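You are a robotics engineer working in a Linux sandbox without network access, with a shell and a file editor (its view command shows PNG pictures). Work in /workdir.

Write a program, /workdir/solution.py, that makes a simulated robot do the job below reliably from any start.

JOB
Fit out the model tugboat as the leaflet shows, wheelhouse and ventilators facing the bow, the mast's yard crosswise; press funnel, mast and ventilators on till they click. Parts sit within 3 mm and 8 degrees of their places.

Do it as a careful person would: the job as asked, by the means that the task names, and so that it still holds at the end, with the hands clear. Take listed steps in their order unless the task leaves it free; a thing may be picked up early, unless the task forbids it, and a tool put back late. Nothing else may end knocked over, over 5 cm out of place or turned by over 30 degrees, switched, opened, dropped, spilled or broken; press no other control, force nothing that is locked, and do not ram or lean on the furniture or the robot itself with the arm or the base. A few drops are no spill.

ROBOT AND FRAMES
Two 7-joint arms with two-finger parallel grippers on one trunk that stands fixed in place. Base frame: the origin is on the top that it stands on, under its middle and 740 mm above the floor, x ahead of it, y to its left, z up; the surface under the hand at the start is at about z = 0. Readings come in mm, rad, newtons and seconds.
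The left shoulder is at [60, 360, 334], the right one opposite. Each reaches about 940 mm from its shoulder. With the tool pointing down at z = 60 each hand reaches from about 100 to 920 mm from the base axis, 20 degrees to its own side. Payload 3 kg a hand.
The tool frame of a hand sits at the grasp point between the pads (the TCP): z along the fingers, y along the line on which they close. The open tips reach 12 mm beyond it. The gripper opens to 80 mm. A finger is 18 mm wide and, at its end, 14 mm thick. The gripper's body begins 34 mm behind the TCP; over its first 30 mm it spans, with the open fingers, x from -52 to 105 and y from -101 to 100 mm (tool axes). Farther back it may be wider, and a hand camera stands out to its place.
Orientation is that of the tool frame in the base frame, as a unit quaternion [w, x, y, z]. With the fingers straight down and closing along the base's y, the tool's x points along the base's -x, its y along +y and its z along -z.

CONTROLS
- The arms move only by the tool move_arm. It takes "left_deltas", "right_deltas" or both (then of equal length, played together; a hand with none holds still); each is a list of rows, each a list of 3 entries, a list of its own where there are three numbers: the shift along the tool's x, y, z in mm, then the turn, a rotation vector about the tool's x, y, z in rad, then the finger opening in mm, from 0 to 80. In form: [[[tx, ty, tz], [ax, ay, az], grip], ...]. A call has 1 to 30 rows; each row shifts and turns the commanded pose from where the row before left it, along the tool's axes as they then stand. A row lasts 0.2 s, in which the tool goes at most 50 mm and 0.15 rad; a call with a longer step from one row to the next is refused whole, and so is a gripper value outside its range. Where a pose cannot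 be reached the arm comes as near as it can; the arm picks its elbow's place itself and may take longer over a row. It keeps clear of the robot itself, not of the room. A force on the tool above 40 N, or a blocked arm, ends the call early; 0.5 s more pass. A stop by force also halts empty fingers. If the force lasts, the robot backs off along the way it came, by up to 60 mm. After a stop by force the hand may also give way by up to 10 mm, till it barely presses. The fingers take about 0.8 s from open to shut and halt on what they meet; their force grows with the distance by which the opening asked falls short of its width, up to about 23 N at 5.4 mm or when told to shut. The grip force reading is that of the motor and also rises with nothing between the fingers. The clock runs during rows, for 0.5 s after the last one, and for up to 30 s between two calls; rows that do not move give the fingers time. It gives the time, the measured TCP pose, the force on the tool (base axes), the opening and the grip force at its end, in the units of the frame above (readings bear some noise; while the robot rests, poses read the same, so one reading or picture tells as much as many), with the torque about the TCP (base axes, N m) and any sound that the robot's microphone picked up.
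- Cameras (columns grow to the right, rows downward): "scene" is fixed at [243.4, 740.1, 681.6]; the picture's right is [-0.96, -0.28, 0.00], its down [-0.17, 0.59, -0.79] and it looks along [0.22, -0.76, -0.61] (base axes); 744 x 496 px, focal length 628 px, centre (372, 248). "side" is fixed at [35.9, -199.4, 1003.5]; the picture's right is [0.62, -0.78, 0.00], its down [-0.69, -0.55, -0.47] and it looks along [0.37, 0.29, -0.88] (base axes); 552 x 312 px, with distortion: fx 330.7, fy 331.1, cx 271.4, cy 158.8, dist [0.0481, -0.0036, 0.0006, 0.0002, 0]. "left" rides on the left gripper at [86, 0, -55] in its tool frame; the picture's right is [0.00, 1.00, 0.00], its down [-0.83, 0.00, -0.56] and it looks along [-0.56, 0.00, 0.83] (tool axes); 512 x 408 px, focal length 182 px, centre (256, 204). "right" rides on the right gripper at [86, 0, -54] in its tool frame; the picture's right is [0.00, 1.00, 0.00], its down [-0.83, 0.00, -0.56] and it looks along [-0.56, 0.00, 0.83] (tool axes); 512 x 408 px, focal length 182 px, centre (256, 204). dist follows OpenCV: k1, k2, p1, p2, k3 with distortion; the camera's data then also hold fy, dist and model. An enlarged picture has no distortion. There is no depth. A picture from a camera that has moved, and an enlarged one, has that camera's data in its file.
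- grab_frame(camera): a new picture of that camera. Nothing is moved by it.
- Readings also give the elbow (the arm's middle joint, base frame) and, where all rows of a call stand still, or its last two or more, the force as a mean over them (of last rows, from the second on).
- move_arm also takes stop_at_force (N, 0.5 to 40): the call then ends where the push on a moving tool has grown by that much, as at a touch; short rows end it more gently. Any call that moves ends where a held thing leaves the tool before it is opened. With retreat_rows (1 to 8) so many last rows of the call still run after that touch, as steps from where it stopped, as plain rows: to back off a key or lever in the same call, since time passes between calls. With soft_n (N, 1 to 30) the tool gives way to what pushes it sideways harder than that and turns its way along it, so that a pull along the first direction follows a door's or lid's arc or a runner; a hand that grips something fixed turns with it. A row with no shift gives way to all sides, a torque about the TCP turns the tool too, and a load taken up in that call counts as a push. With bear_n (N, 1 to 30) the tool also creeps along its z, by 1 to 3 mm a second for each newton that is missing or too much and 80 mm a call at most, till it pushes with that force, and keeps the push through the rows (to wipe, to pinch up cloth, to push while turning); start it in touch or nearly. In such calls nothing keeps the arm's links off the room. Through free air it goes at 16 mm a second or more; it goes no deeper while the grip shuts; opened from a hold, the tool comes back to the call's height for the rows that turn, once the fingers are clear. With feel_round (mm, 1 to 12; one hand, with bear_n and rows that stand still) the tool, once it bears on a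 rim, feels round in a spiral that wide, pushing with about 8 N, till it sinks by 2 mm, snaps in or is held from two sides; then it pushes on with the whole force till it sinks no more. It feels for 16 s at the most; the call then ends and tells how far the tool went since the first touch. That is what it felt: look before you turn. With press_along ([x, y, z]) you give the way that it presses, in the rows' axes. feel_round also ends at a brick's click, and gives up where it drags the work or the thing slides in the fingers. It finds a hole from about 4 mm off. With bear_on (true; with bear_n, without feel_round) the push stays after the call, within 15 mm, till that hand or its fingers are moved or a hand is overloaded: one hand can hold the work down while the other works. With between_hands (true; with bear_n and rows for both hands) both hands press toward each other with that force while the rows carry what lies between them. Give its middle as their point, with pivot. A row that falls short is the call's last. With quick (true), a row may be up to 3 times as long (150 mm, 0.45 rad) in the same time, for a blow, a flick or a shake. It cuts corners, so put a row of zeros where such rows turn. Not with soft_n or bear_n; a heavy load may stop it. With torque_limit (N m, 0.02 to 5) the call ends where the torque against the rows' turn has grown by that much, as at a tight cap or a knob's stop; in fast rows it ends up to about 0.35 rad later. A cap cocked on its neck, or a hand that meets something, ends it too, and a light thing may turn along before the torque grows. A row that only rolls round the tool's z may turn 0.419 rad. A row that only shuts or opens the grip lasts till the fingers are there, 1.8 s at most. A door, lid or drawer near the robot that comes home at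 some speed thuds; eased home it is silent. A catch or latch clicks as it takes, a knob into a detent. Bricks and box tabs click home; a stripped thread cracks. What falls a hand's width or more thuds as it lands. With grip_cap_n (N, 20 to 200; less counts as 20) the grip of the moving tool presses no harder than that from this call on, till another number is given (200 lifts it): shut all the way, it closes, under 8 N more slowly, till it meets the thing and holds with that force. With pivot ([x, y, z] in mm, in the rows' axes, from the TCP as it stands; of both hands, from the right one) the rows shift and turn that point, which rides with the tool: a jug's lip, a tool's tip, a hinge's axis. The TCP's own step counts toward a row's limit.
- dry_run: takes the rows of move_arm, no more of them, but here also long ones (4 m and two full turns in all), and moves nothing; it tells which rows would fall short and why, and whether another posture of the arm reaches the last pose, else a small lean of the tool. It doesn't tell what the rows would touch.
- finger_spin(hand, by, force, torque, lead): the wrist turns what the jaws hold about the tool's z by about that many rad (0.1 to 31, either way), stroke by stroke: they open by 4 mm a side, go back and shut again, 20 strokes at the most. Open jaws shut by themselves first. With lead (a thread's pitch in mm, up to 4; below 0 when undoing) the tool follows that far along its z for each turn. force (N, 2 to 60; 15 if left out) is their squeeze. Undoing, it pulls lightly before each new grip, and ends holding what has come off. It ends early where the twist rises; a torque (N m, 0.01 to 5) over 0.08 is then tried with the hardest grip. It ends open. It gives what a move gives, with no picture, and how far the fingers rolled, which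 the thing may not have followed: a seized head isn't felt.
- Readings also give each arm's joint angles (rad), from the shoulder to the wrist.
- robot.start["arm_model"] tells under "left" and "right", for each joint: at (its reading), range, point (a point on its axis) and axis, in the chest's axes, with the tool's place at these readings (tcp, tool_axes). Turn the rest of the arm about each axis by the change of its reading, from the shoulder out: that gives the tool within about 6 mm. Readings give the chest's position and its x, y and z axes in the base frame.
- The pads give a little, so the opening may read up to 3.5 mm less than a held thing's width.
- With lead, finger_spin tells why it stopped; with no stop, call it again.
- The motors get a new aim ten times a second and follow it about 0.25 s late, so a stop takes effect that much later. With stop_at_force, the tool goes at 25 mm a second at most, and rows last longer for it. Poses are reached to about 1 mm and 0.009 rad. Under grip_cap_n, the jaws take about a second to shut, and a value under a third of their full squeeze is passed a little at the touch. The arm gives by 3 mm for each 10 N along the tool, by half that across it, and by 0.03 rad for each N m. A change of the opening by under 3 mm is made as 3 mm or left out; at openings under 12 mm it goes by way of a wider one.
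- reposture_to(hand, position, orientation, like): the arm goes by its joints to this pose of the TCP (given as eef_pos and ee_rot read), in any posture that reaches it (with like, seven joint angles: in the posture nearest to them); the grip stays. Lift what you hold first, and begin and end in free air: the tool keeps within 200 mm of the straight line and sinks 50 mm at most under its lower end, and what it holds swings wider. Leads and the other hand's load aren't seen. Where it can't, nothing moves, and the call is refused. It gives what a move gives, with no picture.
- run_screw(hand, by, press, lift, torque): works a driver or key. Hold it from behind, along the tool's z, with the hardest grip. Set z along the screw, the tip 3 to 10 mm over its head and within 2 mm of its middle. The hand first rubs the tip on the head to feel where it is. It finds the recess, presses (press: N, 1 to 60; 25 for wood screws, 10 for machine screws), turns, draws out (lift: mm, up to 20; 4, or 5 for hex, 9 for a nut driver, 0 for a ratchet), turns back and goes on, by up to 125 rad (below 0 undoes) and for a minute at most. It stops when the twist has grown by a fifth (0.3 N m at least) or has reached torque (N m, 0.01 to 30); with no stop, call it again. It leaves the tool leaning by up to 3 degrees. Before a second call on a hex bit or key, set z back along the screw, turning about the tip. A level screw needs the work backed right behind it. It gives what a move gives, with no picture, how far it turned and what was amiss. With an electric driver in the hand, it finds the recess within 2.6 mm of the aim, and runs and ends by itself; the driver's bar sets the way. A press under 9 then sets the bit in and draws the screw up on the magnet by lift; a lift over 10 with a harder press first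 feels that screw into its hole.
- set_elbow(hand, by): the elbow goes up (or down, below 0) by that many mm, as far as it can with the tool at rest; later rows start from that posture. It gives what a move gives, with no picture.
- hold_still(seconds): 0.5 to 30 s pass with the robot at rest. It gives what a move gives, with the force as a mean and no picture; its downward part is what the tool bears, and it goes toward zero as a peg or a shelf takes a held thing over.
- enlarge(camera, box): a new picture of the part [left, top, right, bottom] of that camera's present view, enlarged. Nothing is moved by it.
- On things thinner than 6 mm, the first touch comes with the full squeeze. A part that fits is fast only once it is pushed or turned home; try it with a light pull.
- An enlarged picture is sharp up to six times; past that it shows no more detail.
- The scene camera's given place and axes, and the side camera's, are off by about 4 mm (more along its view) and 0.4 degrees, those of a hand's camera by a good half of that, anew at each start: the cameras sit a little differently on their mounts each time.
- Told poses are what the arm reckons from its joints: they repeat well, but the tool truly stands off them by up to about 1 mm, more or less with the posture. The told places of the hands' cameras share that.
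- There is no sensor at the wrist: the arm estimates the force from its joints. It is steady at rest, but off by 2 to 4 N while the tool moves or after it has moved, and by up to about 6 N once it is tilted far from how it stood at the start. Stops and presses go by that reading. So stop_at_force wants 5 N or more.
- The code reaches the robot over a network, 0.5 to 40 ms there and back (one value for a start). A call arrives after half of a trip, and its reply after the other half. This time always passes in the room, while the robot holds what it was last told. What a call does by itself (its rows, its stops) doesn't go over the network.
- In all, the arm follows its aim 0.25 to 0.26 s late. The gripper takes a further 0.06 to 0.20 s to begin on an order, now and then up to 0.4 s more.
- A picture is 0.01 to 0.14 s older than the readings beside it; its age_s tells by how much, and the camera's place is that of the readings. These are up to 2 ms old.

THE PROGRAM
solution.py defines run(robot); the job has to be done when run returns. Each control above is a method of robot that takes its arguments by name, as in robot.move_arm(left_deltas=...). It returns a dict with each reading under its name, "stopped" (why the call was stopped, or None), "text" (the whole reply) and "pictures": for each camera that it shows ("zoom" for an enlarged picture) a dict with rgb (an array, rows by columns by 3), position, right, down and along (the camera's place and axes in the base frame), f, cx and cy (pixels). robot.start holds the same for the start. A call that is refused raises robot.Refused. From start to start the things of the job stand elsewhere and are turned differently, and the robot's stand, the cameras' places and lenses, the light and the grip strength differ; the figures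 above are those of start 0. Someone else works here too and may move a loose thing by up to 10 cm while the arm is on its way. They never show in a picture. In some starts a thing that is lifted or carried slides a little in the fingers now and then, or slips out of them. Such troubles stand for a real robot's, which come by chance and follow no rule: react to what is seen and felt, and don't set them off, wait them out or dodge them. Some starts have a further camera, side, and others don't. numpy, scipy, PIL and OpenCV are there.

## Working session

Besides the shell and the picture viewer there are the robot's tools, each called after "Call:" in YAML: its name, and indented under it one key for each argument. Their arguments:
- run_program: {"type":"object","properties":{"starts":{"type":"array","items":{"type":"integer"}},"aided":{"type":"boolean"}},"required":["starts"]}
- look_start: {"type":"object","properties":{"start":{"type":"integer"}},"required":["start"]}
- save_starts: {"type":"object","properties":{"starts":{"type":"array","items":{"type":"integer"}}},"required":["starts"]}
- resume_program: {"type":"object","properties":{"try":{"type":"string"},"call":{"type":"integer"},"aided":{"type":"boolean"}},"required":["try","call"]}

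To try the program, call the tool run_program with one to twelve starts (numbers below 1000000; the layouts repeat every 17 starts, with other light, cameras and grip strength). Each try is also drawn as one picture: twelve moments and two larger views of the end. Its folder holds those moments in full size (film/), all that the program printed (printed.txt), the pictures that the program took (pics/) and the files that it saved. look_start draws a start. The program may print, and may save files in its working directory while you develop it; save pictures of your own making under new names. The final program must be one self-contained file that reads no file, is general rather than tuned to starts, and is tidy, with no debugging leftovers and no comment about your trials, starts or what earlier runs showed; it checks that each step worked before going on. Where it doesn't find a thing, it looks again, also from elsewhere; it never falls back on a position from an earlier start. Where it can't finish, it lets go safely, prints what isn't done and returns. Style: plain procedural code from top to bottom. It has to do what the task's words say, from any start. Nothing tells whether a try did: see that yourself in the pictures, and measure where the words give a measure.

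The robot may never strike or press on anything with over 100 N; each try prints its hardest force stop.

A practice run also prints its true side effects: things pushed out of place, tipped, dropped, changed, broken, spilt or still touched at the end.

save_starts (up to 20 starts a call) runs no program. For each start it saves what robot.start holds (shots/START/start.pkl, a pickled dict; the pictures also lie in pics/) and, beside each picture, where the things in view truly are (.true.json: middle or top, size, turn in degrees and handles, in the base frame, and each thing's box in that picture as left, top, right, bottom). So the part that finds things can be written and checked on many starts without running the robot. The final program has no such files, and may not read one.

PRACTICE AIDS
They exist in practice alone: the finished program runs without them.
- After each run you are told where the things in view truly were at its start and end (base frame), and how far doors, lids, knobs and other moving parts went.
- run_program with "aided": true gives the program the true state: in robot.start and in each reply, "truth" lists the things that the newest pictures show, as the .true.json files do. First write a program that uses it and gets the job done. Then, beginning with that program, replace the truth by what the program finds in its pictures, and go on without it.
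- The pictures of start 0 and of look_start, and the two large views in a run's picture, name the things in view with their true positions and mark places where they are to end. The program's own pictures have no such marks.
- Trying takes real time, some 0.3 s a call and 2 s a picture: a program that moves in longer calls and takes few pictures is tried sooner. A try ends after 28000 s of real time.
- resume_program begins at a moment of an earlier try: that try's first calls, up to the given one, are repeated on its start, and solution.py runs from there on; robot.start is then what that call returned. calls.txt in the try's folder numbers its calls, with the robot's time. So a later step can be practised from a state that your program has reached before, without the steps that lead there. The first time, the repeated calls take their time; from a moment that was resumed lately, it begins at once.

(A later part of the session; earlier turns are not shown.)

```bash
cd /workdir; cat src/00_head.py src/05_dev.py src/10_solid.py src/20_models.py src/25_room.py
```

```text
"""Fits out the model tugboat in the order of its leaflet.

Lengths are in mm, angles in degrees unless they are joint angles. A pose is a 4x4 matrix.
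The frame of the hull and of every part has x toward the bow, y to port and z up, with the
origin in the middle of the deck or of the part's underside.
"""
from contextlib import suppress
from functools import lru_cache
from itertools import islice

import cv2
import numpy as np
from numpy.linalg import inv as inverse
from scipy.spatial import ConvexHull, cKDTree
from scipy.spatial.transform import Rotation


# ---------------------------------------------------------------- poses

X, Y, Z = np.eye(3)


def first_of(items):
    return items[0]


def unit(v):
    v = np.asarray(v, float)
    return v / np.maximum(np.linalg.norm(v, axis=-1, keepdims=True), 1e-9)


def frame(rot, place):
    pose = np.eye(4)
    pose[:3, :3], pose[:3, 3] = rot, place
    return pose


def shift(x, y, z):
    return frame(np.eye(3), (x, y, z))


def turn(axis, degrees):
    return frame(Rotation.from_rotvec(unit(axis) * np.radians(degrees)).as_matrix(), (0, 0, 0))


def carry(pose, points):
    return np.asarray(points, float) @ pose[:3, :3].T + pose[:3, 3]


def rotvec(rot):
    return Rotation.from_matrix(rot).as_rotvec()


def angle_between(a, b):
    return np.degrees(np.arccos(np.clip(unit(a) @ unit(b), -1, 1)))


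def swing(a, b):
    """The shortest turn that takes direction a to direction b."""
    axis = np.cross(unit(a), unit(b))
    return turn(axis if np.linalg.norm(axis) > 1e-6 else np.cross(a, (0.6, 0.8, 0)), angle_between(a, b))


def nudged(pose, step, about):
    """The pose shifted by step[:3] and turned by the rotation vector step[3:] about a point."""
    rot = Rotation.from_rotvec(step[3:]).as_matrix()
    return frame(rot, about - rot @ about + step[:3]) @ pose


import pickle, time  #DEV
np.set_printoptions(precision=2, suppress=True, linewidth=200)  #DEV
DEVLOG = dict(n=0, views=[], t0=time.time())  #DEV
def fmt(a):  #DEV
    if isinstance(a, np.ndarray) and a.shape == (4, 4): return "[%.1f %.1f %.1f|%.1f %.1f %.1f]" % (*a[:3, 3], *np.degrees(rotvec(a[:3, :3])))  #DEV
    return "%.2f" % a if isinstance(a, (float, np.floating)) else str(a)  #DEV
def note(*a):  #DEV
    with open("log.txt", "a") as f: f.write("%4.0f " % (time.time() - DEVLOG["t0"]) + " ".join(fmt(x) for x in a) + "\n")  #DEV
def sounds(): return " ".join(l for l in NOW.get("text", "").splitlines() if l.startswith("heard"))  #DEV
def keep(view, hand):  #DEV
    DEVLOG["n"] += 1; view["n"] = DEVLOG["n"]  #DEV
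    d = {k: view[k] for k in ("to_camera", "eye", "f", "centre", "tool", "size")}  #DEV
    d.update(jpg=cv2.imencode(".png", view["image"].round().astype(np.uint8))[1], hand=hand, gap=NOW[hand + "_finger_gap"], green=ARMS[hand].get("green"), places=dict(PLACES), load=dict(LOAD))  #DEV
    pickle.dump(d, open("v%03d.pkl" % view["n"], "wb"))  #DEV
def show(tag, views, items, others=()):  #DEV
    ims = []  #DEV
    for view in views:  #DEV
        im = np.ascontiguousarray(np.clip(255 * (view["image"][:, :, ::-1] / 255. * 1.15) ** 0.8, 0, 255).astype(np.uint8))  #DEV
        for shape, pose in items:  #DEV
            if pose is None: continue  #DEV
            for u, v in project(view, carry(pose, shape["edge"][visible_edges(shape, pose, view, list(others))]))[0]:  #DEV
                cv2.circle(im, (int(u * 16), int(v * 16)), 14, (255, 0, 255), -1, cv2.LINE_AA, 4)  #DEV
        ims.append(im)  #DEV
    cv2.imwrite("s%03d_%s.jpg" % (views[-1]["n"], tag.replace(" ", "")), np.hstack(ims))  #DEV
def calllog(arguments):  #DEV
    hand = arguments.get("hand") or ("left" if "left_deltas" in arguments else "right")  #DEV
    extra = {k: v for k, v in arguments.items() if not k.endswith("deltas") and k not in ("press_along", "like", "orientation", "position", "hand")}  #DEV
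    note("!" if NOW["stopped"] or sounds() else "~", "rep" if "like" in arguments else "mov", hand[0], "t%.1f" % NOW["time"], tool_pose(hand), "F", np.array(NOW[hand + "_wrist_force"]), "g", NOW[hand + "_finger_gap"], extra or "", (NOW["stopped"] or "").replace("stopped in ", "")[:95], sounds())  #DEV
def resume_state():  #DEV
    state = pickle.load(open("/workdir/dev/resume.pkl", "rb"))  #DEV
    return state[min(state, key=lambda t: abs(t - NOW["time"]))]  #DEV
def resume_hook(robot):  #DEV
    NOW.update(robot.start); state = resume_state()  #DEV
    PLACES.update(state["places"]); DEVLOG["only"] = state.get("only")  #DEV
    for n in state["fitted"]:  #DEV
        FITTED[n] = inverse(PLACES[carrier_of(n)]) @ PLACES[n]  #DEV
        if kind_of(n) in CLICKING: CLICKED.add(n)  #DEV
    for hand in HANDS: ARMS[hand]["grip"] = NOW[hand + "_finger_gap"]  #DEV
    get_bearings(robot)  #DEV
# ---------------------------------------------------------------- solids made of convex pieces

def box(paint, xs, ys, zs, bevel=0):
    corners = np.array([(x, y, z) for x in xs for y in ys for z in zs], float)
    inward = bevel * np.sign(corners.mean(0) - corners)
    return paint, np.concatenate([corners + inward * (1 - axis) for axis in np.eye(3)]) if bevel else corners


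def lathe(paint, profile, pose=np.eye(4), sides=20):
    """A piece that is round about z; the profile lists (z, radius)."""
    around = np.arange(sides) * 2 * np.pi / sides
    return paint, carry(pose, [(r * np.cos(a), r * np.sin(a), z) for z, r in profile for a in around])


def peg(paint, place, radius, height=8):
    return lathe(paint, [(0, radius), (height - 1.8, radius), (height, radius - 1.2)], shift(*place), 16)


def solid(pieces):
    """The bounding planes of all pieces in one array, and where each piece begins in it."""
    planes = [np.unique(ConvexHull(points).equations.round(4), axis=0) for _, points in pieces]
    corners = np.concatenate([points for _, points in pieces])
    middle = (corners.min(0) + corners.max(0)) / 2
    return dict(planes=np.concatenate(planes), first=np.cumsum([0] + [len(p) for p in planes[:-1]]),
                corners=corners, middle=middle, radius=np.linalg.norm(corners - middle, axis=1).max())


def distances(body, points):
    """How far each point lies outside each piece; below 0 inside."""
    return np.maximum.reduceat(points @ body["planes"][:, :3].T + body["planes"][:, 3], body["first"], axis=1)


def hidden(body, eye, points, margin):
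    """Whether the body, grown by the margin, stands between the eye and each point."""
    normals, rays = body["planes"][:, :3], points - eye
    slope = rays @ normals.T
    cut = (margin - normals @ eye - body["planes"][:, 3]) / np.where(np.abs(slope) < 1e-9, 1e-9, slope)
    enter = np.maximum.reduceat(np.where(slope < 0, cut, 0), body["first"], axis=1)
    leave = np.minimum.reduceat(np.where(slope < 0, 9, cut), body["first"], axis=1)
    return ((enter < leave) & (enter < 1 - 0.4 / np.linalg.norm(rays, axis=1, keepdims=True))).any(1)


def edge_points(a, b, spacing):
    count = max(1, round(np.linalg.norm(b - a) / spacing))
    return a + np.outer((np.arange(count) + 0.5) / count, b - a), np.linalg.norm(b - a) / count


def model(pieces, spacing):
    """A solid with points along its edges and over its skin, for matching it to pictures."""
    body, edges, skin = solid(pieces), [], []
    dice = np.random.default_rng(0)
    for index, (paint, points) in enumerate(pieces):
        hull = ConvexHull(points)
        normals = hull.equations[:, :3]
        for face, corners in enumerate(hull.simplices):
            for k, other in enumerate(hull.neighbors[face]):
                if other > face and normals[face] @ normals[other] < 0.9995:
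                    a, b = points[np.delete(corners, k)]
                    spots, length = edge_points(a, b, spacing)
                    edges += [(*p, *unit(b - a), *normals[face], *normals[other], length, index) for p in spots]
            a, b, c = points[corners]
            count = int(np.linalg.norm(np.cross(b - a, c - a)) / 2 / spacing ** 2 + dice.random())
            skin += [(*(w @ (a, b, c)), *normals[face], PAINTS.index(paint)) for w in dice.dirichlet((1, 1, 1), count)]
    edges, skin = dice.permutation(edges), dice.permutation(skin)
    edges = edges[distances(body, edges[:, :3]).min(1) > -0.04]
    skin = skin[distances(body, skin[:, :3] + 0.05 * skin[:, 3:6]).min(1) > 0]
    paint = skin[:, 6].astype(int)
    skin = skin[np.argsort(dice.random(len(skin)) * np.bincount(paint)[paint] ** 0.5)]  # rare paints come early
    same_paint = np.array([[a == b and i != j for j, (b, _) in enumerate(pieces)] for i, (a, _) in enumerate(pieces)])
    joint = ((distances(body, edges[:, :3]) < 0.04) & same_paint[edges[:, 13].astype(int)]).any(1)
    crease = ((edges[:, 6:9] * edges[:, 9:12]).sum(1) < 0.6) & ~joint
    return dict(body, edge=edges[:, :3], along=edges[:, 3:6], side_a=edges[:, 6:9], side_b=edges[:, 9:12],
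                length=edges[:, 12], crease=crease, joint=joint, skin=skin[:, :3], normal=skin[:, 3:6],
                paint=skin[:, 6].astype(int), dots=np.r_[edges[:60 + len(edges) // 5, :3], skin[:len(skin) // 8, :3]])


# ---------------------------------------------------------------- the kit and the gripper

# Each paint as log(red/green), log(blue/green) and log(brightness), taken against the green board.
TINTS = dict(white=(0.36, 0.09, 0.68), cream=(0.38, 0.02, 0.65), slate=(0.25, 0.125, 0.4), steel=(0.38, 0.1, 0.45),
             glass=(0.1, 0.13, -0.8), black=(0.35, 0.13, -0.6), yellow=(0.58, -0.56, 0.3), brass=(0.58, -0.75, 0),
             red=(1.35, -0.03, -0.3), orange=(0.97, -0.7, -0.1), brown=(0.67, -0.28, -0.5), rope=(0.485, -0.21, 0.15),
             green=(-0.03, -0.13, -0.5), deck=(0.59, -0.27, 0.23), board=(0, 0, 0))
PAINTS = list(TINTS)
ALONG_X, ALONG_Y = turn(Y, 90), turn(X, -90)
SIDES = (1, -1)
DECK_HEIGHT, BOARD_HEIGHT = 76, 9


def outline(stations):
    """A closed boat-shaped outline from (place along, half breadth) pairs."""
    half = np.array(stations, float)
    return np.r_[half, half[-2:0:-1] * (1, -1)]


def layer(points, scale, z):
    return np.c_[points * scale, np.full(len(points), z)]


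def board_pieces():
    dowels = [lathe("deck", [(0, 3.5), (9, 3.5)], shift(x, y, BOARD_HEIGHT), 6) for x, y in ((85, 227), (85, -225), (15, 229))]
    return [box("board", (-140, 140), (-275, 275), (0, BOARD_HEIGHT))] + dowels


def leaflet_pieces(margin=0, depth=2):
    """The leaning card, with the origin in the middle of its foot."""
    side = ((-margin, 0), (depth, 0), (144 - margin, 265 + margin), (144 + depth, 265 + margin))
    return [("white", np.array([(x, s * (210 + margin), z) for x, z in side for s in SIDES], float))]


def hull_pieces():
    rim = outline([(-161, 0), (-157, 13.95), (-145.1, 26.5), (-125.9, 36.5), (-100.5, 43.35), (-69.9, 47.05),
                   (-35.8, 48.4), (0, 48.5), (35.8, 47.55), (69.9, 43), (100.4, 34.35), (125.8, 23),
                   (145.3, 11.3), (161.1, 0)])
    pieces = [("deck", np.r_[layer(rim, 1, 0), layer(rim, 0.962, -16)])]
    for k in range(len(rim)):
        span = rim[[k - 1, k]]
        pieces.append(("deck", np.concatenate([layer(span, s, z) for s in (1, (0.974, 0.945)) for z in (0, 8)])))
    pieces += [peg("steel", (x, 9 * s, 0), 2.5) for x in (-122, -80) for s in SIDES]
    return pieces + [peg("steel", (-38, 0, 0), 4.5), peg("steel", (58, 0, 0), 3), peg("steel", (106, 0, 0), 3, 9)]


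def deckhouse_pieces():
    pieces = [box("white", (-65, 65), (-26, 26), (0, 25.9), 1.5), box("slate", (-62.5, 62.5), (-23.5, 23.5), (25, 26)),
              box("brown", (3, 15), (-26.2, 26.2), (2, 22)), peg("white", (-8, 0, 26), 5, 9)]
    pieces += [peg("white", (x, y * s, 26), 2.5) for x, y in ((43, 10), (-49, 15)) for s in SIDES]
    return pieces + [lathe("glass", [(-26.3, 3.7), (26.3, 3.7)], shift(x, 0, 16) @ ALONG_Y, 12)
                     for x in (-50, -32, -14, 32, 50)]


def wheelhouse_pieces():
    pieces = [box("brown", (-16.9, 16.9), (-19.9, 19.9), (0, 36)), box("white", (-18.5, 18.5), (-21.5, 21.5), (36, 38.5)),
              lathe("brass", [(5.7, 2), (7.7, 4), (13.7, 4)], shift(0, 0, 45) @ ALONG_X, 12)]
    pieces += [box("glass", (x, x + 10), (-20.2, 20.2), (20, 32)) for x in (-9, 4)]
    return pieces + [box("glass", (16, 17.2), (y - 4.8, y + 4.8), (20, 32)) for y in (-11.5, 0, 11.5)]


def winch_pieces():
    return [box("green", (-10.9, 10.9), (-16.9, 16.9), (0, 10.6)),
            lathe("rope", [(-12.9, 7.9), (12.9, 7.9)], shift(0, 0, 20.6) @ ALONG_Y),
            *[box("green", (-8.9, 8.9), (13.1 * s, 17 * s), (9.6, 29.7), 1.2) for s in SIDES]]


def lifeboat_pieces():
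    plan = outline([(-30, 0), (-27.7, 5.9), (-21.2, 10), (-11.5, 11.8), (0, 12), (11.5, 11.1), (21.2, 7.3),
                    (27.7, 2.45), (30.1, 0)])[:, ::-1]
    return [box("brown", (-7.9, 7.9), (-16, 16), (0, 10.6)),
            ("orange", np.r_[layer(plan, (0.33, 0.73), 9.8), layer(plan, (0.7, 0.9), 13.7), layer(plan, 1, 24)]),
            ("cream", np.r_[layer(plan, 1, 24), layer(plan, (0.6, 0.87), 27)])]


def funnel_pieces():
    bands = (("yellow", 0, 55, 14), ("red", 44, 52, 14.1), ("black", 55, 68, 14.05), ("black", -0.1, 1, 5.3))
    return [lathe(paint, [(low, radius), (high, radius)], sides=32) for paint, low, high, radius in bands]


def vent_pieces():
    head = shift(0, 0, 29) @ ALONG_X
    return [lathe("white", [(0, 6.55), (9.7, 6.55), (11.6, 6.05)]), lathe("white", [(11.6, 6.05), (26, 6.05)]),
            lathe("white", [(-6.7, 2.1), (-4.2, 6), (1.9, 8.65), (8, 9.05)], head),
            lathe("red", [(7, 7.5), (8.1, 7.5)], head), lathe("black", [(-0.1, 2.8), (1, 2.8)])]


def mast_pieces():
    return [lathe("brown", [(0, 7.5), (10.3, 7.5), (14, 6.25)]), lathe("brown", [(14, 6.25), (34, 6.2), (38, 3.55)]),
            lathe("brown", [(38, 3.55), (104, 2.5)]), lathe("white", [(104, 3), (120, 2.5)]),
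            lathe("brown", [(-24, 1.5), (24, 1.5)], shift(0, 0, 96) @ ALONG_Y, 12), lathe("black", [(-0.1, 3.3), (1, 3.3)])]


def finger_pieces(gap):
    side = [(s * x, z) for s in SIDES for x, z in ((8.6, -5), (8.6, 9.9), (6.4, 12))]
    finger = [("black", [(x, y, z) for x, z in side for y in (0, 9.3)]),
              ("white", [(x, y, z) for x, z in side for y in (9.3, 14.2)]),
              ("steel", [(s * x, y, z) for s in SIDES
                         for x, y, z in ((8.6, 8, -5), (8.6, 14.2, -5), (10.4, 17.2, -22), (10.4, 25.4, -22))])]
    return [(paint, (np.array(points) + (0, gap / 2, 0)) * (1, s, 1)) for s in SIDES for paint, points in finger]


def hand_pieces(gap):
    """Fingers, palm, the box and the camera on it, and the wrist, in the tool frame."""
    stalk = [(x, y, z + dz) for x, z in ((20, -112), (90, -68)) for y in (-6, 6) for dz in (-8, 8)]
    return finger_pieces(gap) + [box("steel", (-10.5, 10.5), (s * (gap / 2 + 11), s * (gap / 2 + 25.4)), (-36, -22))
                                 for s in SIDES] + [
        box("white", (-19, 19), (-102, 102), (-125, -34)), box("black", (-52, -19), (-18, 18), (-80, -45)),
        box("black", (82, 106), (-14, 14), (-78, -52)), ("black", np.array(stalk, float)),
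        lathe("white", [(-290, 52), (-135, 58), (-100, 42)], sides=8)]


SHAPES = dict(hull=model(hull_pieces(), 3), deckhouse=model(deckhouse_pieces(), 2), wheelhouse=model(wheelhouse_pieces(), 1.5),
              winch=model(winch_pieces(), 1.2), lifeboat=model(lifeboat_pieces(), 1.2), funnel=model(funnel_pieces(), 1.5),
              vent=model(vent_pieces(), 1), mast=model(mast_pieces(), 1.2))


# ---------------------------------------------------------------- the room

BOARD_HALF, TABLE_HALF = np.array([140, 275]), np.array([395, 625])
GROUND = solid([box("", (-900, 900), (-900, 900), (-100, 0))] + board_pieces())
PLACES = {}  # poses of the board, the leaflet, the hull and the parts, as last seen
FITTED = {}  # the parts that sit on the boat, each with its pose on what carries it
CLICKED = set()  # the parts that have been heard to click home
LOAD = {}  # the pose of a held part in the tool frame, by the part's name

# What each part goes on, where, and the turns about its upright axis that leave it the same.
SEATS = dict(deckhouse=("hull", [(10, 0, 0)], [0]), wheelhouse=("deckhouse", [(43, 0, 26)], [0]),
             funnel=("deckhouse", [(-8, 0, 26)], range(0, 360, 30)), vent=("deckhouse", [(-49, -15, 26), (-49, 15, 26)], [0]),
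             winch=("hull", [(-80, 0, 0)], [0, 180]), lifeboat=("hull", [(-122, 0, 0)], [0]), mast=("hull", [(106, 0, 0)], [0, 180]))
CLICKING = ("funnel", "vent", "mast")


def kind_of(name):
    return name.split()[0]


def carrier_of(name):
    return SEATS[kind_of(name)][0]


def supported(name):
    """Whether what a part goes on is ready for it."""
    return carrier_of(name) in PLACES and carrier_of(name) in ("hull", *FITTED)


def riders(name, pose):
    """The parts that sit on a part in that pose, as (shape, pose) pairs."""
    return [(SHAPES[kind_of(rider)], pose @ seat) for rider, seat in FITTED.items() if carrier_of(rider) == name]


def things(*without):
    """The hull and the parts whose places are known, as (shape, pose) pairs."""
    without += ("board", "leaflet", *(name for name in FITTED if carrier_of(name) in LOAD))
    return [(SHAPES[kind_of(name)], pose) for name, pose in PLACES.items() if name not in without]


def note_place(name, pose):
    """Notes a new pose of a piece, and with it of the parts that sit on it."""
    PLACES[name] = pose
    for rider, seat in FITTED.items():
        if carrier_of(rider) == name:
            note_place(rider, pose @ seat)


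def move_boat(name, pose):
    """Notes a new pose of one piece of the boat, and with it of all the others."""
    note_place("hull", pose @ inverse(FITTED.get(name, np.eye(4))))


def columns(radius):
    """The columns on which the arms stand."""
    return [lathe("", [(0, radius), (150, radius), (400, 80)], shift(60, 360 * s, 0), 16) for s in SIDES]


def room(more=()):
    """What has to be kept clear of besides the parts. Till the hull is found, only a middle height is trusted."""
    pole = [(x + dx, y, z) for x, z in ((0, 100), (-190, 700)) for dx in (-32, 32) for y in (-32, 32)]
    pieces = [lathe("", [(0, 50), (50, 50), (85, 36)], sides=16), box("", (-130, 74), (-28, 28), (82, 113)), ("", np.array(pole, float)),
              box("", (-900, 1200), (-1200, 1200), (-500, 0)), box("", (-900, -350), (-1200, 1200), (0, 1200)), *more]
    pieces += columns(82)
    if "hull" not in PLACES:
        return solid(pieces + [box("", (0, 1200), (-1200, 1200), (0, 268)), box("", (398, 1200), (-1200, 1200), (695, 1200)),
                               box("", (-900, 1200), (-1200, -570), (0, 1200))])
    walls = [box("", (380, 900), (-900, 900), (0, 1200)), box("", (-900, 900), (-900, -630), (0, 1200))]
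    shelf = box("", (143, 900), (-900, 900), (695, 1200))
    pieces += [(paint, carry(PLACES["board"], points)) for paint, points in [*walls, shelf, *board_pieces()]]
    leaflets = [PLACES["leaflet"]] if "leaflet" in PLACES else [PLACES["board"] @ shift(165, 70 * s, 0) for s in SIDES]
    pieces += [("", carry(pose, leaflet_pieces(12, 200)[0][1])) for pose in leaflets]
    return solid(pieces + [("", carry(PLACES["hull"], box("", (-120, 120), (-38, 38), (-DECK_HEIGHT, -16))[1]))])


def scene(*without):
    """The room, and dots all over the things in it."""
    return room(), np.concatenate([np.zeros((1, 3))] + [carry(pose, shape["dots"]) for shape, pose in things(*without)])


def scene_for_hand(*without):
    """The scene with the columns as thick as the robot takes them to be when it keeps its hands off them."""
    return room(columns(113)), scene(*without)[1]


def clearance(body, pose, surroundings, enough=30):
    """How far a body in a pose stays off its surroundings, up to what is enough."""
    walls, dots = surroundings
    points = carry(pose, body["dots"])
    gap = min(enough, distances(walls, np.r_[points, carry(pose, body["corners"])]).min())
    dots = dots[((dots > points.min(0) - gap - 10) & (dots < points.max(0) + gap + 10)).all(1)]
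    return min(gap, distances(body, carry(inverse(pose), dots)).min()) if gap > 0 and len(dots) else gap


@lru_cache(None)
def hand_body(gap, sweep=0):
    """The hand with that opening, drawn out backward by sweep to cover its way in or out."""
    return model([(paint, np.unique(np.r_[points, points - sweep * Z], axis=0)) for paint, points in hand_pieces(gap)], 7)
```

```bash
cd /workdir; cat src/30_fit.py src/40_find.py
```

```text
# ---------------------------------------------------------------- fitting a model to pictures

AROUND = np.array([(x, y, 0) for x in (0, -4, 4) for y in (0, -4, 4)])  # shifts from which a fit is begun


def project(view, points):
    """Pixel positions and depths of points."""
    local = carry(view["to_camera"], points)
    depth = np.maximum(local[..., 2], 1)
    return local[..., :2] * (view["f"] / depth)[..., None] + view["centre"], depth


def sample(image, spots):
    spots = spots.astype(np.float32)
    flat = spots.reshape(-1, spots.shape[-2], 2)
    values = cv2.remap(image, flat, None, cv2.INTER_LINEAR, borderMode=cv2.BORDER_REPLICATE)
    return values.reshape(spots.shape[:-1] + image.shape[2:])


def in_sight(shape, pose, view, points, others):
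    """Whether points of a shape, given in its own frame, show in the picture."""
    world = carry(pose, points)
    spots, depth = project(view, world)
    seen = (depth > 20) & (spots > 3).all(1) & (spots < view["size"] - 4).all(1)
    seen[seen] = ~hidden(shape, carry(inverse(pose), view["eye"]), points[seen], -0.03)
    for body, place in others + view["hands"]:
        back = inverse(place)
        seen[seen] = ~hidden(body, carry(back, view["eye"]), carry(back, world[seen]), 0.6)
    return seen


def facing_edges(shape, eye):
    """The edge points that lie on the outline or on a crease turned to the eye."""
    rays = eye - shape["edge"]
    a, b = (rays * shape["side_a"]).sum(1) > 0, (rays * shape["side_b"]).sum(1) > 0
    return np.flatnonzero(((a != b) & ~shape["joint"]) | (a & b & shape["crease"]))


def visible_edges(shape, pose, view, others):
    chosen = facing_edges(shape, carry(inverse(pose), view["eye"]))[:700]
    return chosen[in_sight(shape, pose, view, shape["edge"][chosen], others)]


def across_edges(view, points, along):
    """For edge points: pixel position, pixel direction across the edge, and mm per pixel."""
    spots, depth = project(view, points)
    ahead = unit(project(view, points + 0.1 * along)[0] - spots)
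    return spots, ahead[..., ::-1] * (1, -1), depth / view["f"]


def find_edges(view, spots, across, reach):
    """Looks across each edge point for the nearest clear edge: its offset in pixels and its clearness."""
    steps = np.arange(-int(reach) - 2, int(reach) + 3)
    line = spots[:, None] + steps[:, None] * across[:, None]
    beside = 1.5 * across[:, None, ::-1] * (1, -1)
    profile = sum(sample(view["image"], line + k * beside) for k in (-1, 0, 1)) / 3
    slope = np.linalg.norm(profile[:, 2:] - profile[:, :-2], axis=2) / (profile.mean((1, 2))[:, None] + 60)
    before, here, after = slope[:, :-2], slope[:, 1:-1], slope[:, 2:]
    clear = here ** 2 / (here ** 2 + 0.05 ** 2) * (here >= before) * (here > after)
    best = (clear * np.exp(-(steps[2:-2] / reach) ** 2)).argmax(1)
    at = np.arange(len(best)), best
    between = 0.5 * (after[at] - before[at]) / np.maximum(2 * here[at] - before[at] - after[at], 1e-6)
    return steps[2:-2][best] + np.clip(between, -0.5, 0.5), clear[at]


def leeway(mm, degrees, axes=np.eye(4)):
    """How far a pose may be off along and about three axes, as six motions."""
    return np.r_[np.ones(3) * mm, np.ones(3) * np.radians(degrees)][:, None] * np.kron(np.eye(2), axes[:3, :3].T)


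def fit(shape, pose, views, others, reaches, freedom, play):
    """Moves a shape till its edges lie on those of the pictures.

    reaches are the search widths in mm, freedom is the leeway of the given pose, and play is how
    far one picture may be off against another. Returns the pose and the share of the visible
    edges that the pictures bear out, with extra weight on the direction in which that is least.
    """
    free, count = len(freedom), len(views)
    prior = np.diag(np.r_[np.ones(free), np.full(2 * count, play ** -2.0)])
    moved = np.zeros(free + 2 * count)
    for reach in reaches:
        chosen = [visible_edges(shape, pose, view, list(others)) for view in views]
        for _ in range(3):
            middle, rows = carry(pose, shape["middle"]), []
            for k, (view, pick) in enumerate(zip(views, chosen)):
                if len(pick) < 8:
                    continue
                points = carry(pose, shape["edge"][pick])
                spots, across, scale = across_edges(view, points, shape["along"][pick] @ pose[:3, :3].T)
                own = slice(free + 2 * k, free + 2 * k + 2)
                offset, clear = find_edges(view, spots + moved[own] / scale[:, None], across,
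                                           max(2.5, reach / scale.mean()))
                slant = -(across * (spots - view["centre"])).sum(1) / view["f"]
                push = np.c_[across, slant] @ view["to_camera"][:3, :3]
                slopes = np.zeros((len(pick), len(moved)))
                slopes[:, :free] = np.c_[push, np.cross(points - middle, push)] @ freedom.T
                slopes[:, own] = across
                rows.append(np.c_[slopes, across, offset * scale, clear, shape["length"][pick], scale])
            if not rows:
                return pose, 0.0
            rows = np.concatenate(rows)
            slopes, across, (error, clear, length, scale) = rows[:, :-6], rows[:, -6:-4], rows[:, -4:].T
            spread, step = np.maximum(reach / 4, 0.7 * scale), np.zeros(len(moved))
            for _ in range(4):
                weight = clear * length / 3 / (spread ** 2 + (error - slopes @ step) ** 2)
                step = np.linalg.solve(slopes.T * weight @ slopes + prior, slopes.T @ (weight * error) - prior @ moved)
            moved += step
            pose = nudged(pose, step[:free] @ freedom, middle)
    borne = length * clear * np.exp(-((error - slopes @ step) / np.maximum(0.45, 1.2 * scale)) ** 2)
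    least = np.linalg.eigvals(np.linalg.solve(across.T * length @ across + 1e-3 * np.eye(2), across.T * borne @ across)).real.min()
    DEVLOG["parts"] = borne.sum() / length.sum(), least  #DEV
    return pose, (borne.sum() / length.sum() + least) / 2


def refit(shape, pose, views, others, freedom, shifts):
    """The best of the fits that begin at a pose shifted by each of the shifts."""
    rough = [fit(shape, shift(*offset) @ pose, views, others, (4, 3, 2), freedom, 0.2) for offset in shifts]
    return fit(shape, max(rough, key=lambda result: result[1])[0], views, others, (1.5, 1, 0.6), freedom, 0.2)


# ---------------------------------------------------------------- finding parts in pictures

def bulk(kind):
    """The point of a part round which most of it lies."""
    return np.median(SHAPES[kind]["skin"], 0) * (1, 1, 0.75)


def resting(kind, down):
    """The pose in which a part lies on the plane z = 0, its bulk over the origin, with that side down."""
    shape = SHAPES[kind]
    faces = ConvexHull(shape["corners"] - shape["middle"]).equations
    face = faces[(faces[:, :3] @ unit(down) / -faces[:, 3]).argmax()]
    pose = shift(0, 0, -face[3]) @ swing(face[:3], -Z) @ shift(*-shape["middle"])
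    return shift(*-carry(pose, bulk(kind))[:2], 0) @ pose


ALL_SIDES = (-Z, X, -X, Y, -Y, Z)
RESTS = {kind: [resting(kind, down) for down in downs] for kind, downs in dict(
    deckhouse=ALL_SIDES, wheelhouse=ALL_SIDES, winch=(-Z, X, Y, Z), lifeboat=(-Z, X, -X, Z), funnel=(-Z, X, Z),
    vent=(X, -X, Y, -Y, Y - X, -Y - X, -Z), mast=(X,)).items()}
LIES = dict(RESTS, mast=[RESTS["mast"][0] @ turn(Y, slope) for slope in (0, -4.5, -9, 4.5)])  # a mast may bridge the board's edge

# The paints that give a part away and the size of their patches, for the plainest parts first.
SIGNS = dict(deckhouse=dict(slate=18, white=14), funnel=dict(yellow=9), wheelhouse=dict(brass=2, brown=8, white=12),
             lifeboat=dict(cream=8, orange=5), winch=dict(rope=6, green=8), mast=dict(brown=5), vent=dict(white=6, red=4))


def pixels(view):
    height, width = view["image"].shape[:2]
    return np.mgrid[:height, :width][::-1].reshape(2, -1).T


def on_level(view, spots, z):
    """The points at height z that pixels show."""
    rays = np.c_[(np.reshape(spots, (-1, 2)) - view["centre"]) / view["f"], np.ones(np.size(spots) // 2)]
    rays = rays @ view["to_camera"][:3, :3]
    return view["eye"] + rays * ((z - view["eye"][2]) / np.minimum(rays[:, 2], -0.01))[:, None]


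def tints(image):
    logs = np.log(image + 4)
    return np.stack([logs[..., 0] - logs[..., 1], logs[..., 2] - logs[..., 1], logs.mean(-1)], -1)


def likeness(tint, paint, shade=0.6):
    """From 0 to 1, how well tints agree with a paint's, allowing for so much shade."""
    off = tint - np.float32(paint)
    spread = 0.01 + 0.042 * shade + 0.2 * np.linalg.norm(np.float32(paint)[..., :2] - np.float32(TINTS["white"][:2]), axis=-1)
    spread = spread + 0.06 * shade * np.clip(-off[..., 2] - 0.2, 0, 2)
    misfit = (off[..., 0] ** 2 + off[..., 1] ** 2) / spread ** 2 + (off[..., 2] / np.where(off[..., 2] > 0, 0.3, shade)) ** 2
    return (1 / (1 + misfit / 3) ** 2).astype(np.float32)


def edge_maps(view, slack):
    """For eight directions, how clear an edge lies within slack pixels."""
    level = view["image"].mean(2) + 60
    gx, gy = (cv2.Sobel(view["image"], cv2.CV_32F, k, 1 - k) / 4 / level[..., None] for k in (1, 0))
    whole = (gx ** 2 + gy ** 2).sum(2) + 1e-6
    maps = []
    for angle in np.arange(8) * np.pi / 8:
        part = ((gx * np.float32(np.cos(angle)) + gy * np.float32(np.sin(angle))) ** 2).sum(2)
        clear = part / (part + 0.05 ** 2) * (part / whole) ** 3
        maps.append(cv2.GaussianBlur(cv2.dilate(clear, np.ones((slack, slack))), (0, 0), slack / 2))
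    return np.array(maps)


def look_up(maps, layers, spots, slides):
    """The mean of the maps' values at the spots, for each slide of all spots together."""
    height, width = maps.shape[1:]
    columns = np.clip(spots[:, :1].round().astype(int) + slides[:, 0], 0, width - 1)
    rows = np.clip(spots[:, 1:].round().astype(int) + slides[:, 1], 0, height - 1)
    return maps.ravel()[(layers[:, None] * height + rows) * width + columns].mean(0)


def facing_skin(shape, pose, view, count):
    rays = unit(carry(inverse(pose), view["eye"]) - shape["skin"][:5 * count])
    chosen = np.flatnonzero((rays * shape["normal"][:5 * count]).sum(1) > np.linspace(0.2, 0.9, 5 * count))
    return chosen[in_sight(shape, pose, view, shape["skin"][chosen], [])]


def guesses(kind, view, place, spread):
    """Tries every resting pose and heading of a part near a place; returns (score, pose) pairs, best first."""
    shape, found = SHAPES[kind], []
    centre, depth = project(view, place + (0, 0, 12))
    pixel = depth / view["f"]
    edges = edge_maps(view, max(2, round(2.5 / pixel)))
    paints = np.array([likeness(view["tint"], tint) for tint in TINTS.values()])
    steps = np.unique((np.arange(-spread, spread + 1, 1.8) / pixel).round().astype(int))
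    slides = np.stack(np.meshgrid(steps, steps), -1).reshape(-1, 2)
    for rest in LIES[kind]:
        for heading in np.linspace(0, 360, 4 * round(shape["radius"] / 2.8), endpoint=False):
            pose = shift(*place) @ turn(Z, heading) @ rest
            pick = facing_edges(shape, carry(inverse(pose), view["eye"]))[:110]
            pick = pick[in_sight(shape, pose, view, shape["edge"][pick], [])]
            skin = facing_skin(shape, pose, view, 60)
            if len(pick) < 25 or len(skin) < 10:
                continue
            spots, across, _ = across_edges(view, carry(pose, shape["edge"][pick]), shape["along"][pick] @ pose[:3, :3].T)
            score = look_up(edges, (np.arctan2(across[:, 1], across[:, 0]) * 8 / np.pi).round().astype(int) % 8, spots, slides)
            score += 0.7 * look_up(paints, shape["paint"][skin], project(view, carry(pose, shape["skin"][skin]))[0], slides)
            moved = on_level(view, centre + slides[score.argmax()], place[2] + 12)[0] - place - (0, 0, 12)
            found.append((score.max(), shift(*moved) @ pose))
    return sorted(found, key=lambda guess: -guess[0])


def agreement(kind, pose, views, others=()):
    """From 0 to 1, how well the colours in the pictures agree with a part in that pose; each paint counts alike."""
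    shape, marks, counts = SHAPES[kind], np.zeros(len(PAINTS)), np.zeros(len(PAINTS))
    for view in views:
        skin = facing_skin(shape, pose, view, 120)
        skin = skin[in_sight(shape, pose, view, shape["skin"][skin], list(others))]
        if len(skin):
            seen, paint = sample(view["tint"], project(view, carry(pose, shape["skin"][skin]))[0]), shape["paint"][skin]
            np.add.at(marks, paint, likeness(seen, np.array(list(TINTS.values()))[paint], 1.3))
            np.add.at(counts, paint, 1)
    weights = counts / (counts + 12)
    return (marks / np.maximum(counts, 1)) @ weights / (weights.sum() + 1e-6)


def room_round(view, point):
    """How far a point lies inside a picture, in mm."""
    spot, depth = project(view, point)
    return min(*spot, *(view["size"] - spot)) * depth / view["f"]


def hover_height(kind, pose, bodies):
    """How far a part is from touching anything; below 0 if it cuts into something."""
    dots = carry(pose, SHAPES[kind]["dots"])
    near = [(body, place) for body, place in bodies
            if np.linalg.norm(carry(place, body["middle"]) - dots[0]) < body["radius"] + 2 * SHAPES[kind]["radius"]]
    return min(distances(body, carry(inverse(place), dots)).min() for body, place in near)


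def match(kind, pose, views, others):
    """Fits a resting part to the views, the best view first; returns a score from 0 to 1 and the pose."""
    shape, bodies, ray = SHAPES[kind], [(GROUND, PLACES["board"])] + others, unit(views[0]["eye"] - pose[:3, 3])
    for reaches in ((4, 3, 2), (2, 1.5, 1)):
        pose = shift(*-np.clip(hover_height(kind, pose, bodies), -9, 9) * ray / ray[2]) @ pose
        pose, share = fit(shape, pose, views, others, reaches, leeway(3, 12), 0.7)
    height = hover_height(kind, pose, bodies)
    seen = min(1, shape["length"][visible_edges(shape, pose, views[0], others)].sum() / (4 * shape["radius"]))
    score = share * seen * agreement(kind, pose, views, others) ** 0.35 / (1 + (height / 12) ** 2)
    return score, shift(0, 0, -np.clip(height, -2, 2)) @ pose


def possible(kind, pose, others):
    """Whether a part can be in a pose: not inside the furniture, and not where its twin is."""
    middle = carry(pose, bulk(kind))
    twins = [carry(place, bulk(kind)) for body, place in others if body is SHAPES[kind]]
    return distances(room(), middle[None]).min() > -3 and all(np.linalg.norm((twin - middle)[:2]) > 12 for twin in twins)


def best_of(matches):
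    return max(matches, key=lambda scored: scored[0], default=(0, None))


def recognise(kind, views, place, spread, others, hints=()):
    """The best match of a part that rests near a place, as (score from 0 to 1, pose)."""
    shape, starts = SHAPES[kind], list(hints)
    views = sorted((view for view in views if room_round(view, place) > 0),
                   key=lambda view: -view["f"] / project(view, place)[1] * min(1, room_round(view, place) / shape["radius"]))
    for _, start in guesses(kind, views[0], place, spread) if views else ():
        if len(starts) < 5 + len(hints) and all(gap_between(kind, start, pose) > 0.25 * shape["radius"] for pose in starts):
            starts.append(start)
    return best_of(match(kind, start, views, others) for start in starts if views)


def polish(kind, pose, views, others):
    """Tries a part also tipped to all sides and turned about, as it may look much the same that way."""
    best, radius = match(kind, pose, views, others), SHAPES[kind]["radius"]
    for attempt in range(4):
        pose = best[1]
        top = carry(pose, SHAPES[kind]["middle"]) + (0, 0, 10)
        rivals = [nudged(pose, min(0.2, 8 / radius) * np.r_[0, 0, 0, np.cos(a), np.sin(a), 0], top) for a in np.arange(6) * np.pi / 3]
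        rivals += [pose @ turn(Z, angle) for angle in (180, 15, -15, 45, -45)]
        if attempt:
            rivals = [shift(*np.random.normal(size=2) * 3, 0) @ rival @ turn(Z, np.random.normal() * 10) for rival in rivals]
        best = best_of([best] + [match(kind, rival, views, others) for rival in rivals])
        if best[0] > 0.5 and gap_between(kind, pose, best[1]) < 1:
            break
    return best


def gap_between(kind, a, b):
    """How far the skin of a part in one pose is from itself in another, at the most."""
    points = SHAPES[kind]["skin"][:60]
    return np.linalg.norm(carry(a, points) - carry(b, points), axis=1).max()


def floor_under(point):
    """The spot on the deckhouse, the deck, the board or the table that lies under a point."""
    surfaces = [("deckhouse", (65, 26), 26)] * ("deckhouse" in FITTED) + [("hull", (161, 48), 0), ("board", BOARD_HALF, BOARD_HEIGHT)]
    for name, half, top in surfaces:
        local = carry(inverse(PLACES[name]), point)
        if (np.abs(local[:2]) < half).all() and local[2] > top - 5:
            return carry(PLACES[name], (*local[:2], top))
    return point * (1, 1, 0)


def chart(view):
    """Marks in a view the free ground, the part of it that is table, and what has neither's colour."""
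    size = view["image"].shape[:2]
    ground = on_level(view, pixels(view), BOARD_HEIGHT)
    outside = (np.abs(carry(inverse(PLACES["board"]), ground)[:, :2]) - BOARD_HALF).max(1).reshape(size)
    off_board, off_table = (np.linalg.norm(view["tint"][..., :2] - TINTS[paint][:2], axis=2) for paint in ("board", "white"))
    colour = np.minimum(np.where(outside < 4, off_board, 9), np.where(outside > -4, off_table, 9))
    coarse = ground.reshape(*size, 3)[2::4, 2::4]
    on_table = (np.abs(carry(inverse(PLACES["board"]), coarse)[..., :2]) < TABLE_HALF).all(2)
    free = on_table & ~hidden(room(), view["eye"], coarse.reshape(-1, 3) + (0, 0, 20), 2).reshape(on_table.shape)
    view["free"] = cv2.resize(free.astype(np.uint8), size[::-1])
    view["table"] = outside > 4
    view["odd"] = np.clip(colour / 0.1 - 0.3, 0, 1).astype(np.float32)


def peaks(view, hint, size):
    pixel = (view["eye"][2] - 20) / view["f"]
    hint = cv2.GaussianBlur(hint.astype(np.float32), (0, 0), size / pixel)
    for _ in range(4):
        _, strength, _, spot = cv2.minMaxLoc(hint)
        cv2.circle(hint, spot, int(25 / pixel), 0, -1)
        yield strength, on_level(view, spot, 20)[0]


def leads(kind, views, others):
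    """Places where the pictures hint at a part, the likeliest first."""
    found, places = [], []
    for view in views:
        if "odd" not in view:
            chart(view)
        free = view["free"].copy()
        for body, pose in others:
            cv2.fillConvexPoly(free, cv2.convexHull(project(view, carry(pose, body["corners"]))[0].astype(np.int32)), 0)
        free = cv2.erode(free, np.ones((7, 7)))
        for paint, size in SIGNS[kind].items():
            found += peaks(view, free * view["odd"] * likeness(view["tint"], TINTS[paint]), size)
        if "white" in SIGNS[kind]:  # on the table a white part shows only by edges that run all ways
            edges = [cv2.GaussianBlur(edge * free * view["table"], (0, 0), 9 * view["f"] / view["eye"][2])
                     for edge in edge_maps(view, 1)]
            found += peaks(view, 0.35 * np.tanh(23 * np.sort(edges, 0)[:5].mean(0)), 1)
    for strength, place in sorted(found, key=lambda lead: -lead[0]):
        if strength > 0.04 and all(np.linalg.norm(place - other) > 15 for other in places):
            places.append(place)
    return [floor_under(place) for place in places]


def search(kind, views, others):
    """Yields poses in which the pictures may show a loose part: clear ones at once, then the rest, best first."""
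    found, offered = [], []
    aboard = carry(PLACES["hull"], [(x, y, 40) for x in range(-135, 136, 30) for y in (-30, 0, 30)])
    for place in leads(kind, views, others)[:12] + [floor_under(point) for point in aboard]:
        score, pose = recognise(kind, views, place, 8 + 0.35 * SHAPES[kind]["radius"], others)
        if score > 0.25 and possible(kind, pose, others):
            found.append((score, pose))
            if score > 0.5 and is_new(kind, pose, offered):
                yield pose
    yield from (pose for _, pose in sorted(found, key=lambda scored: -scored[0]) if is_new(kind, pose, offered))


def is_new(kind, pose, known):
    """Whether a pose lies apart from the known ones; it is known from then on."""
    known.append(carry(pose, bulk(kind)))
    return all(np.linalg.norm(known[-1] - other) > 10 for other in known[:-1])
```

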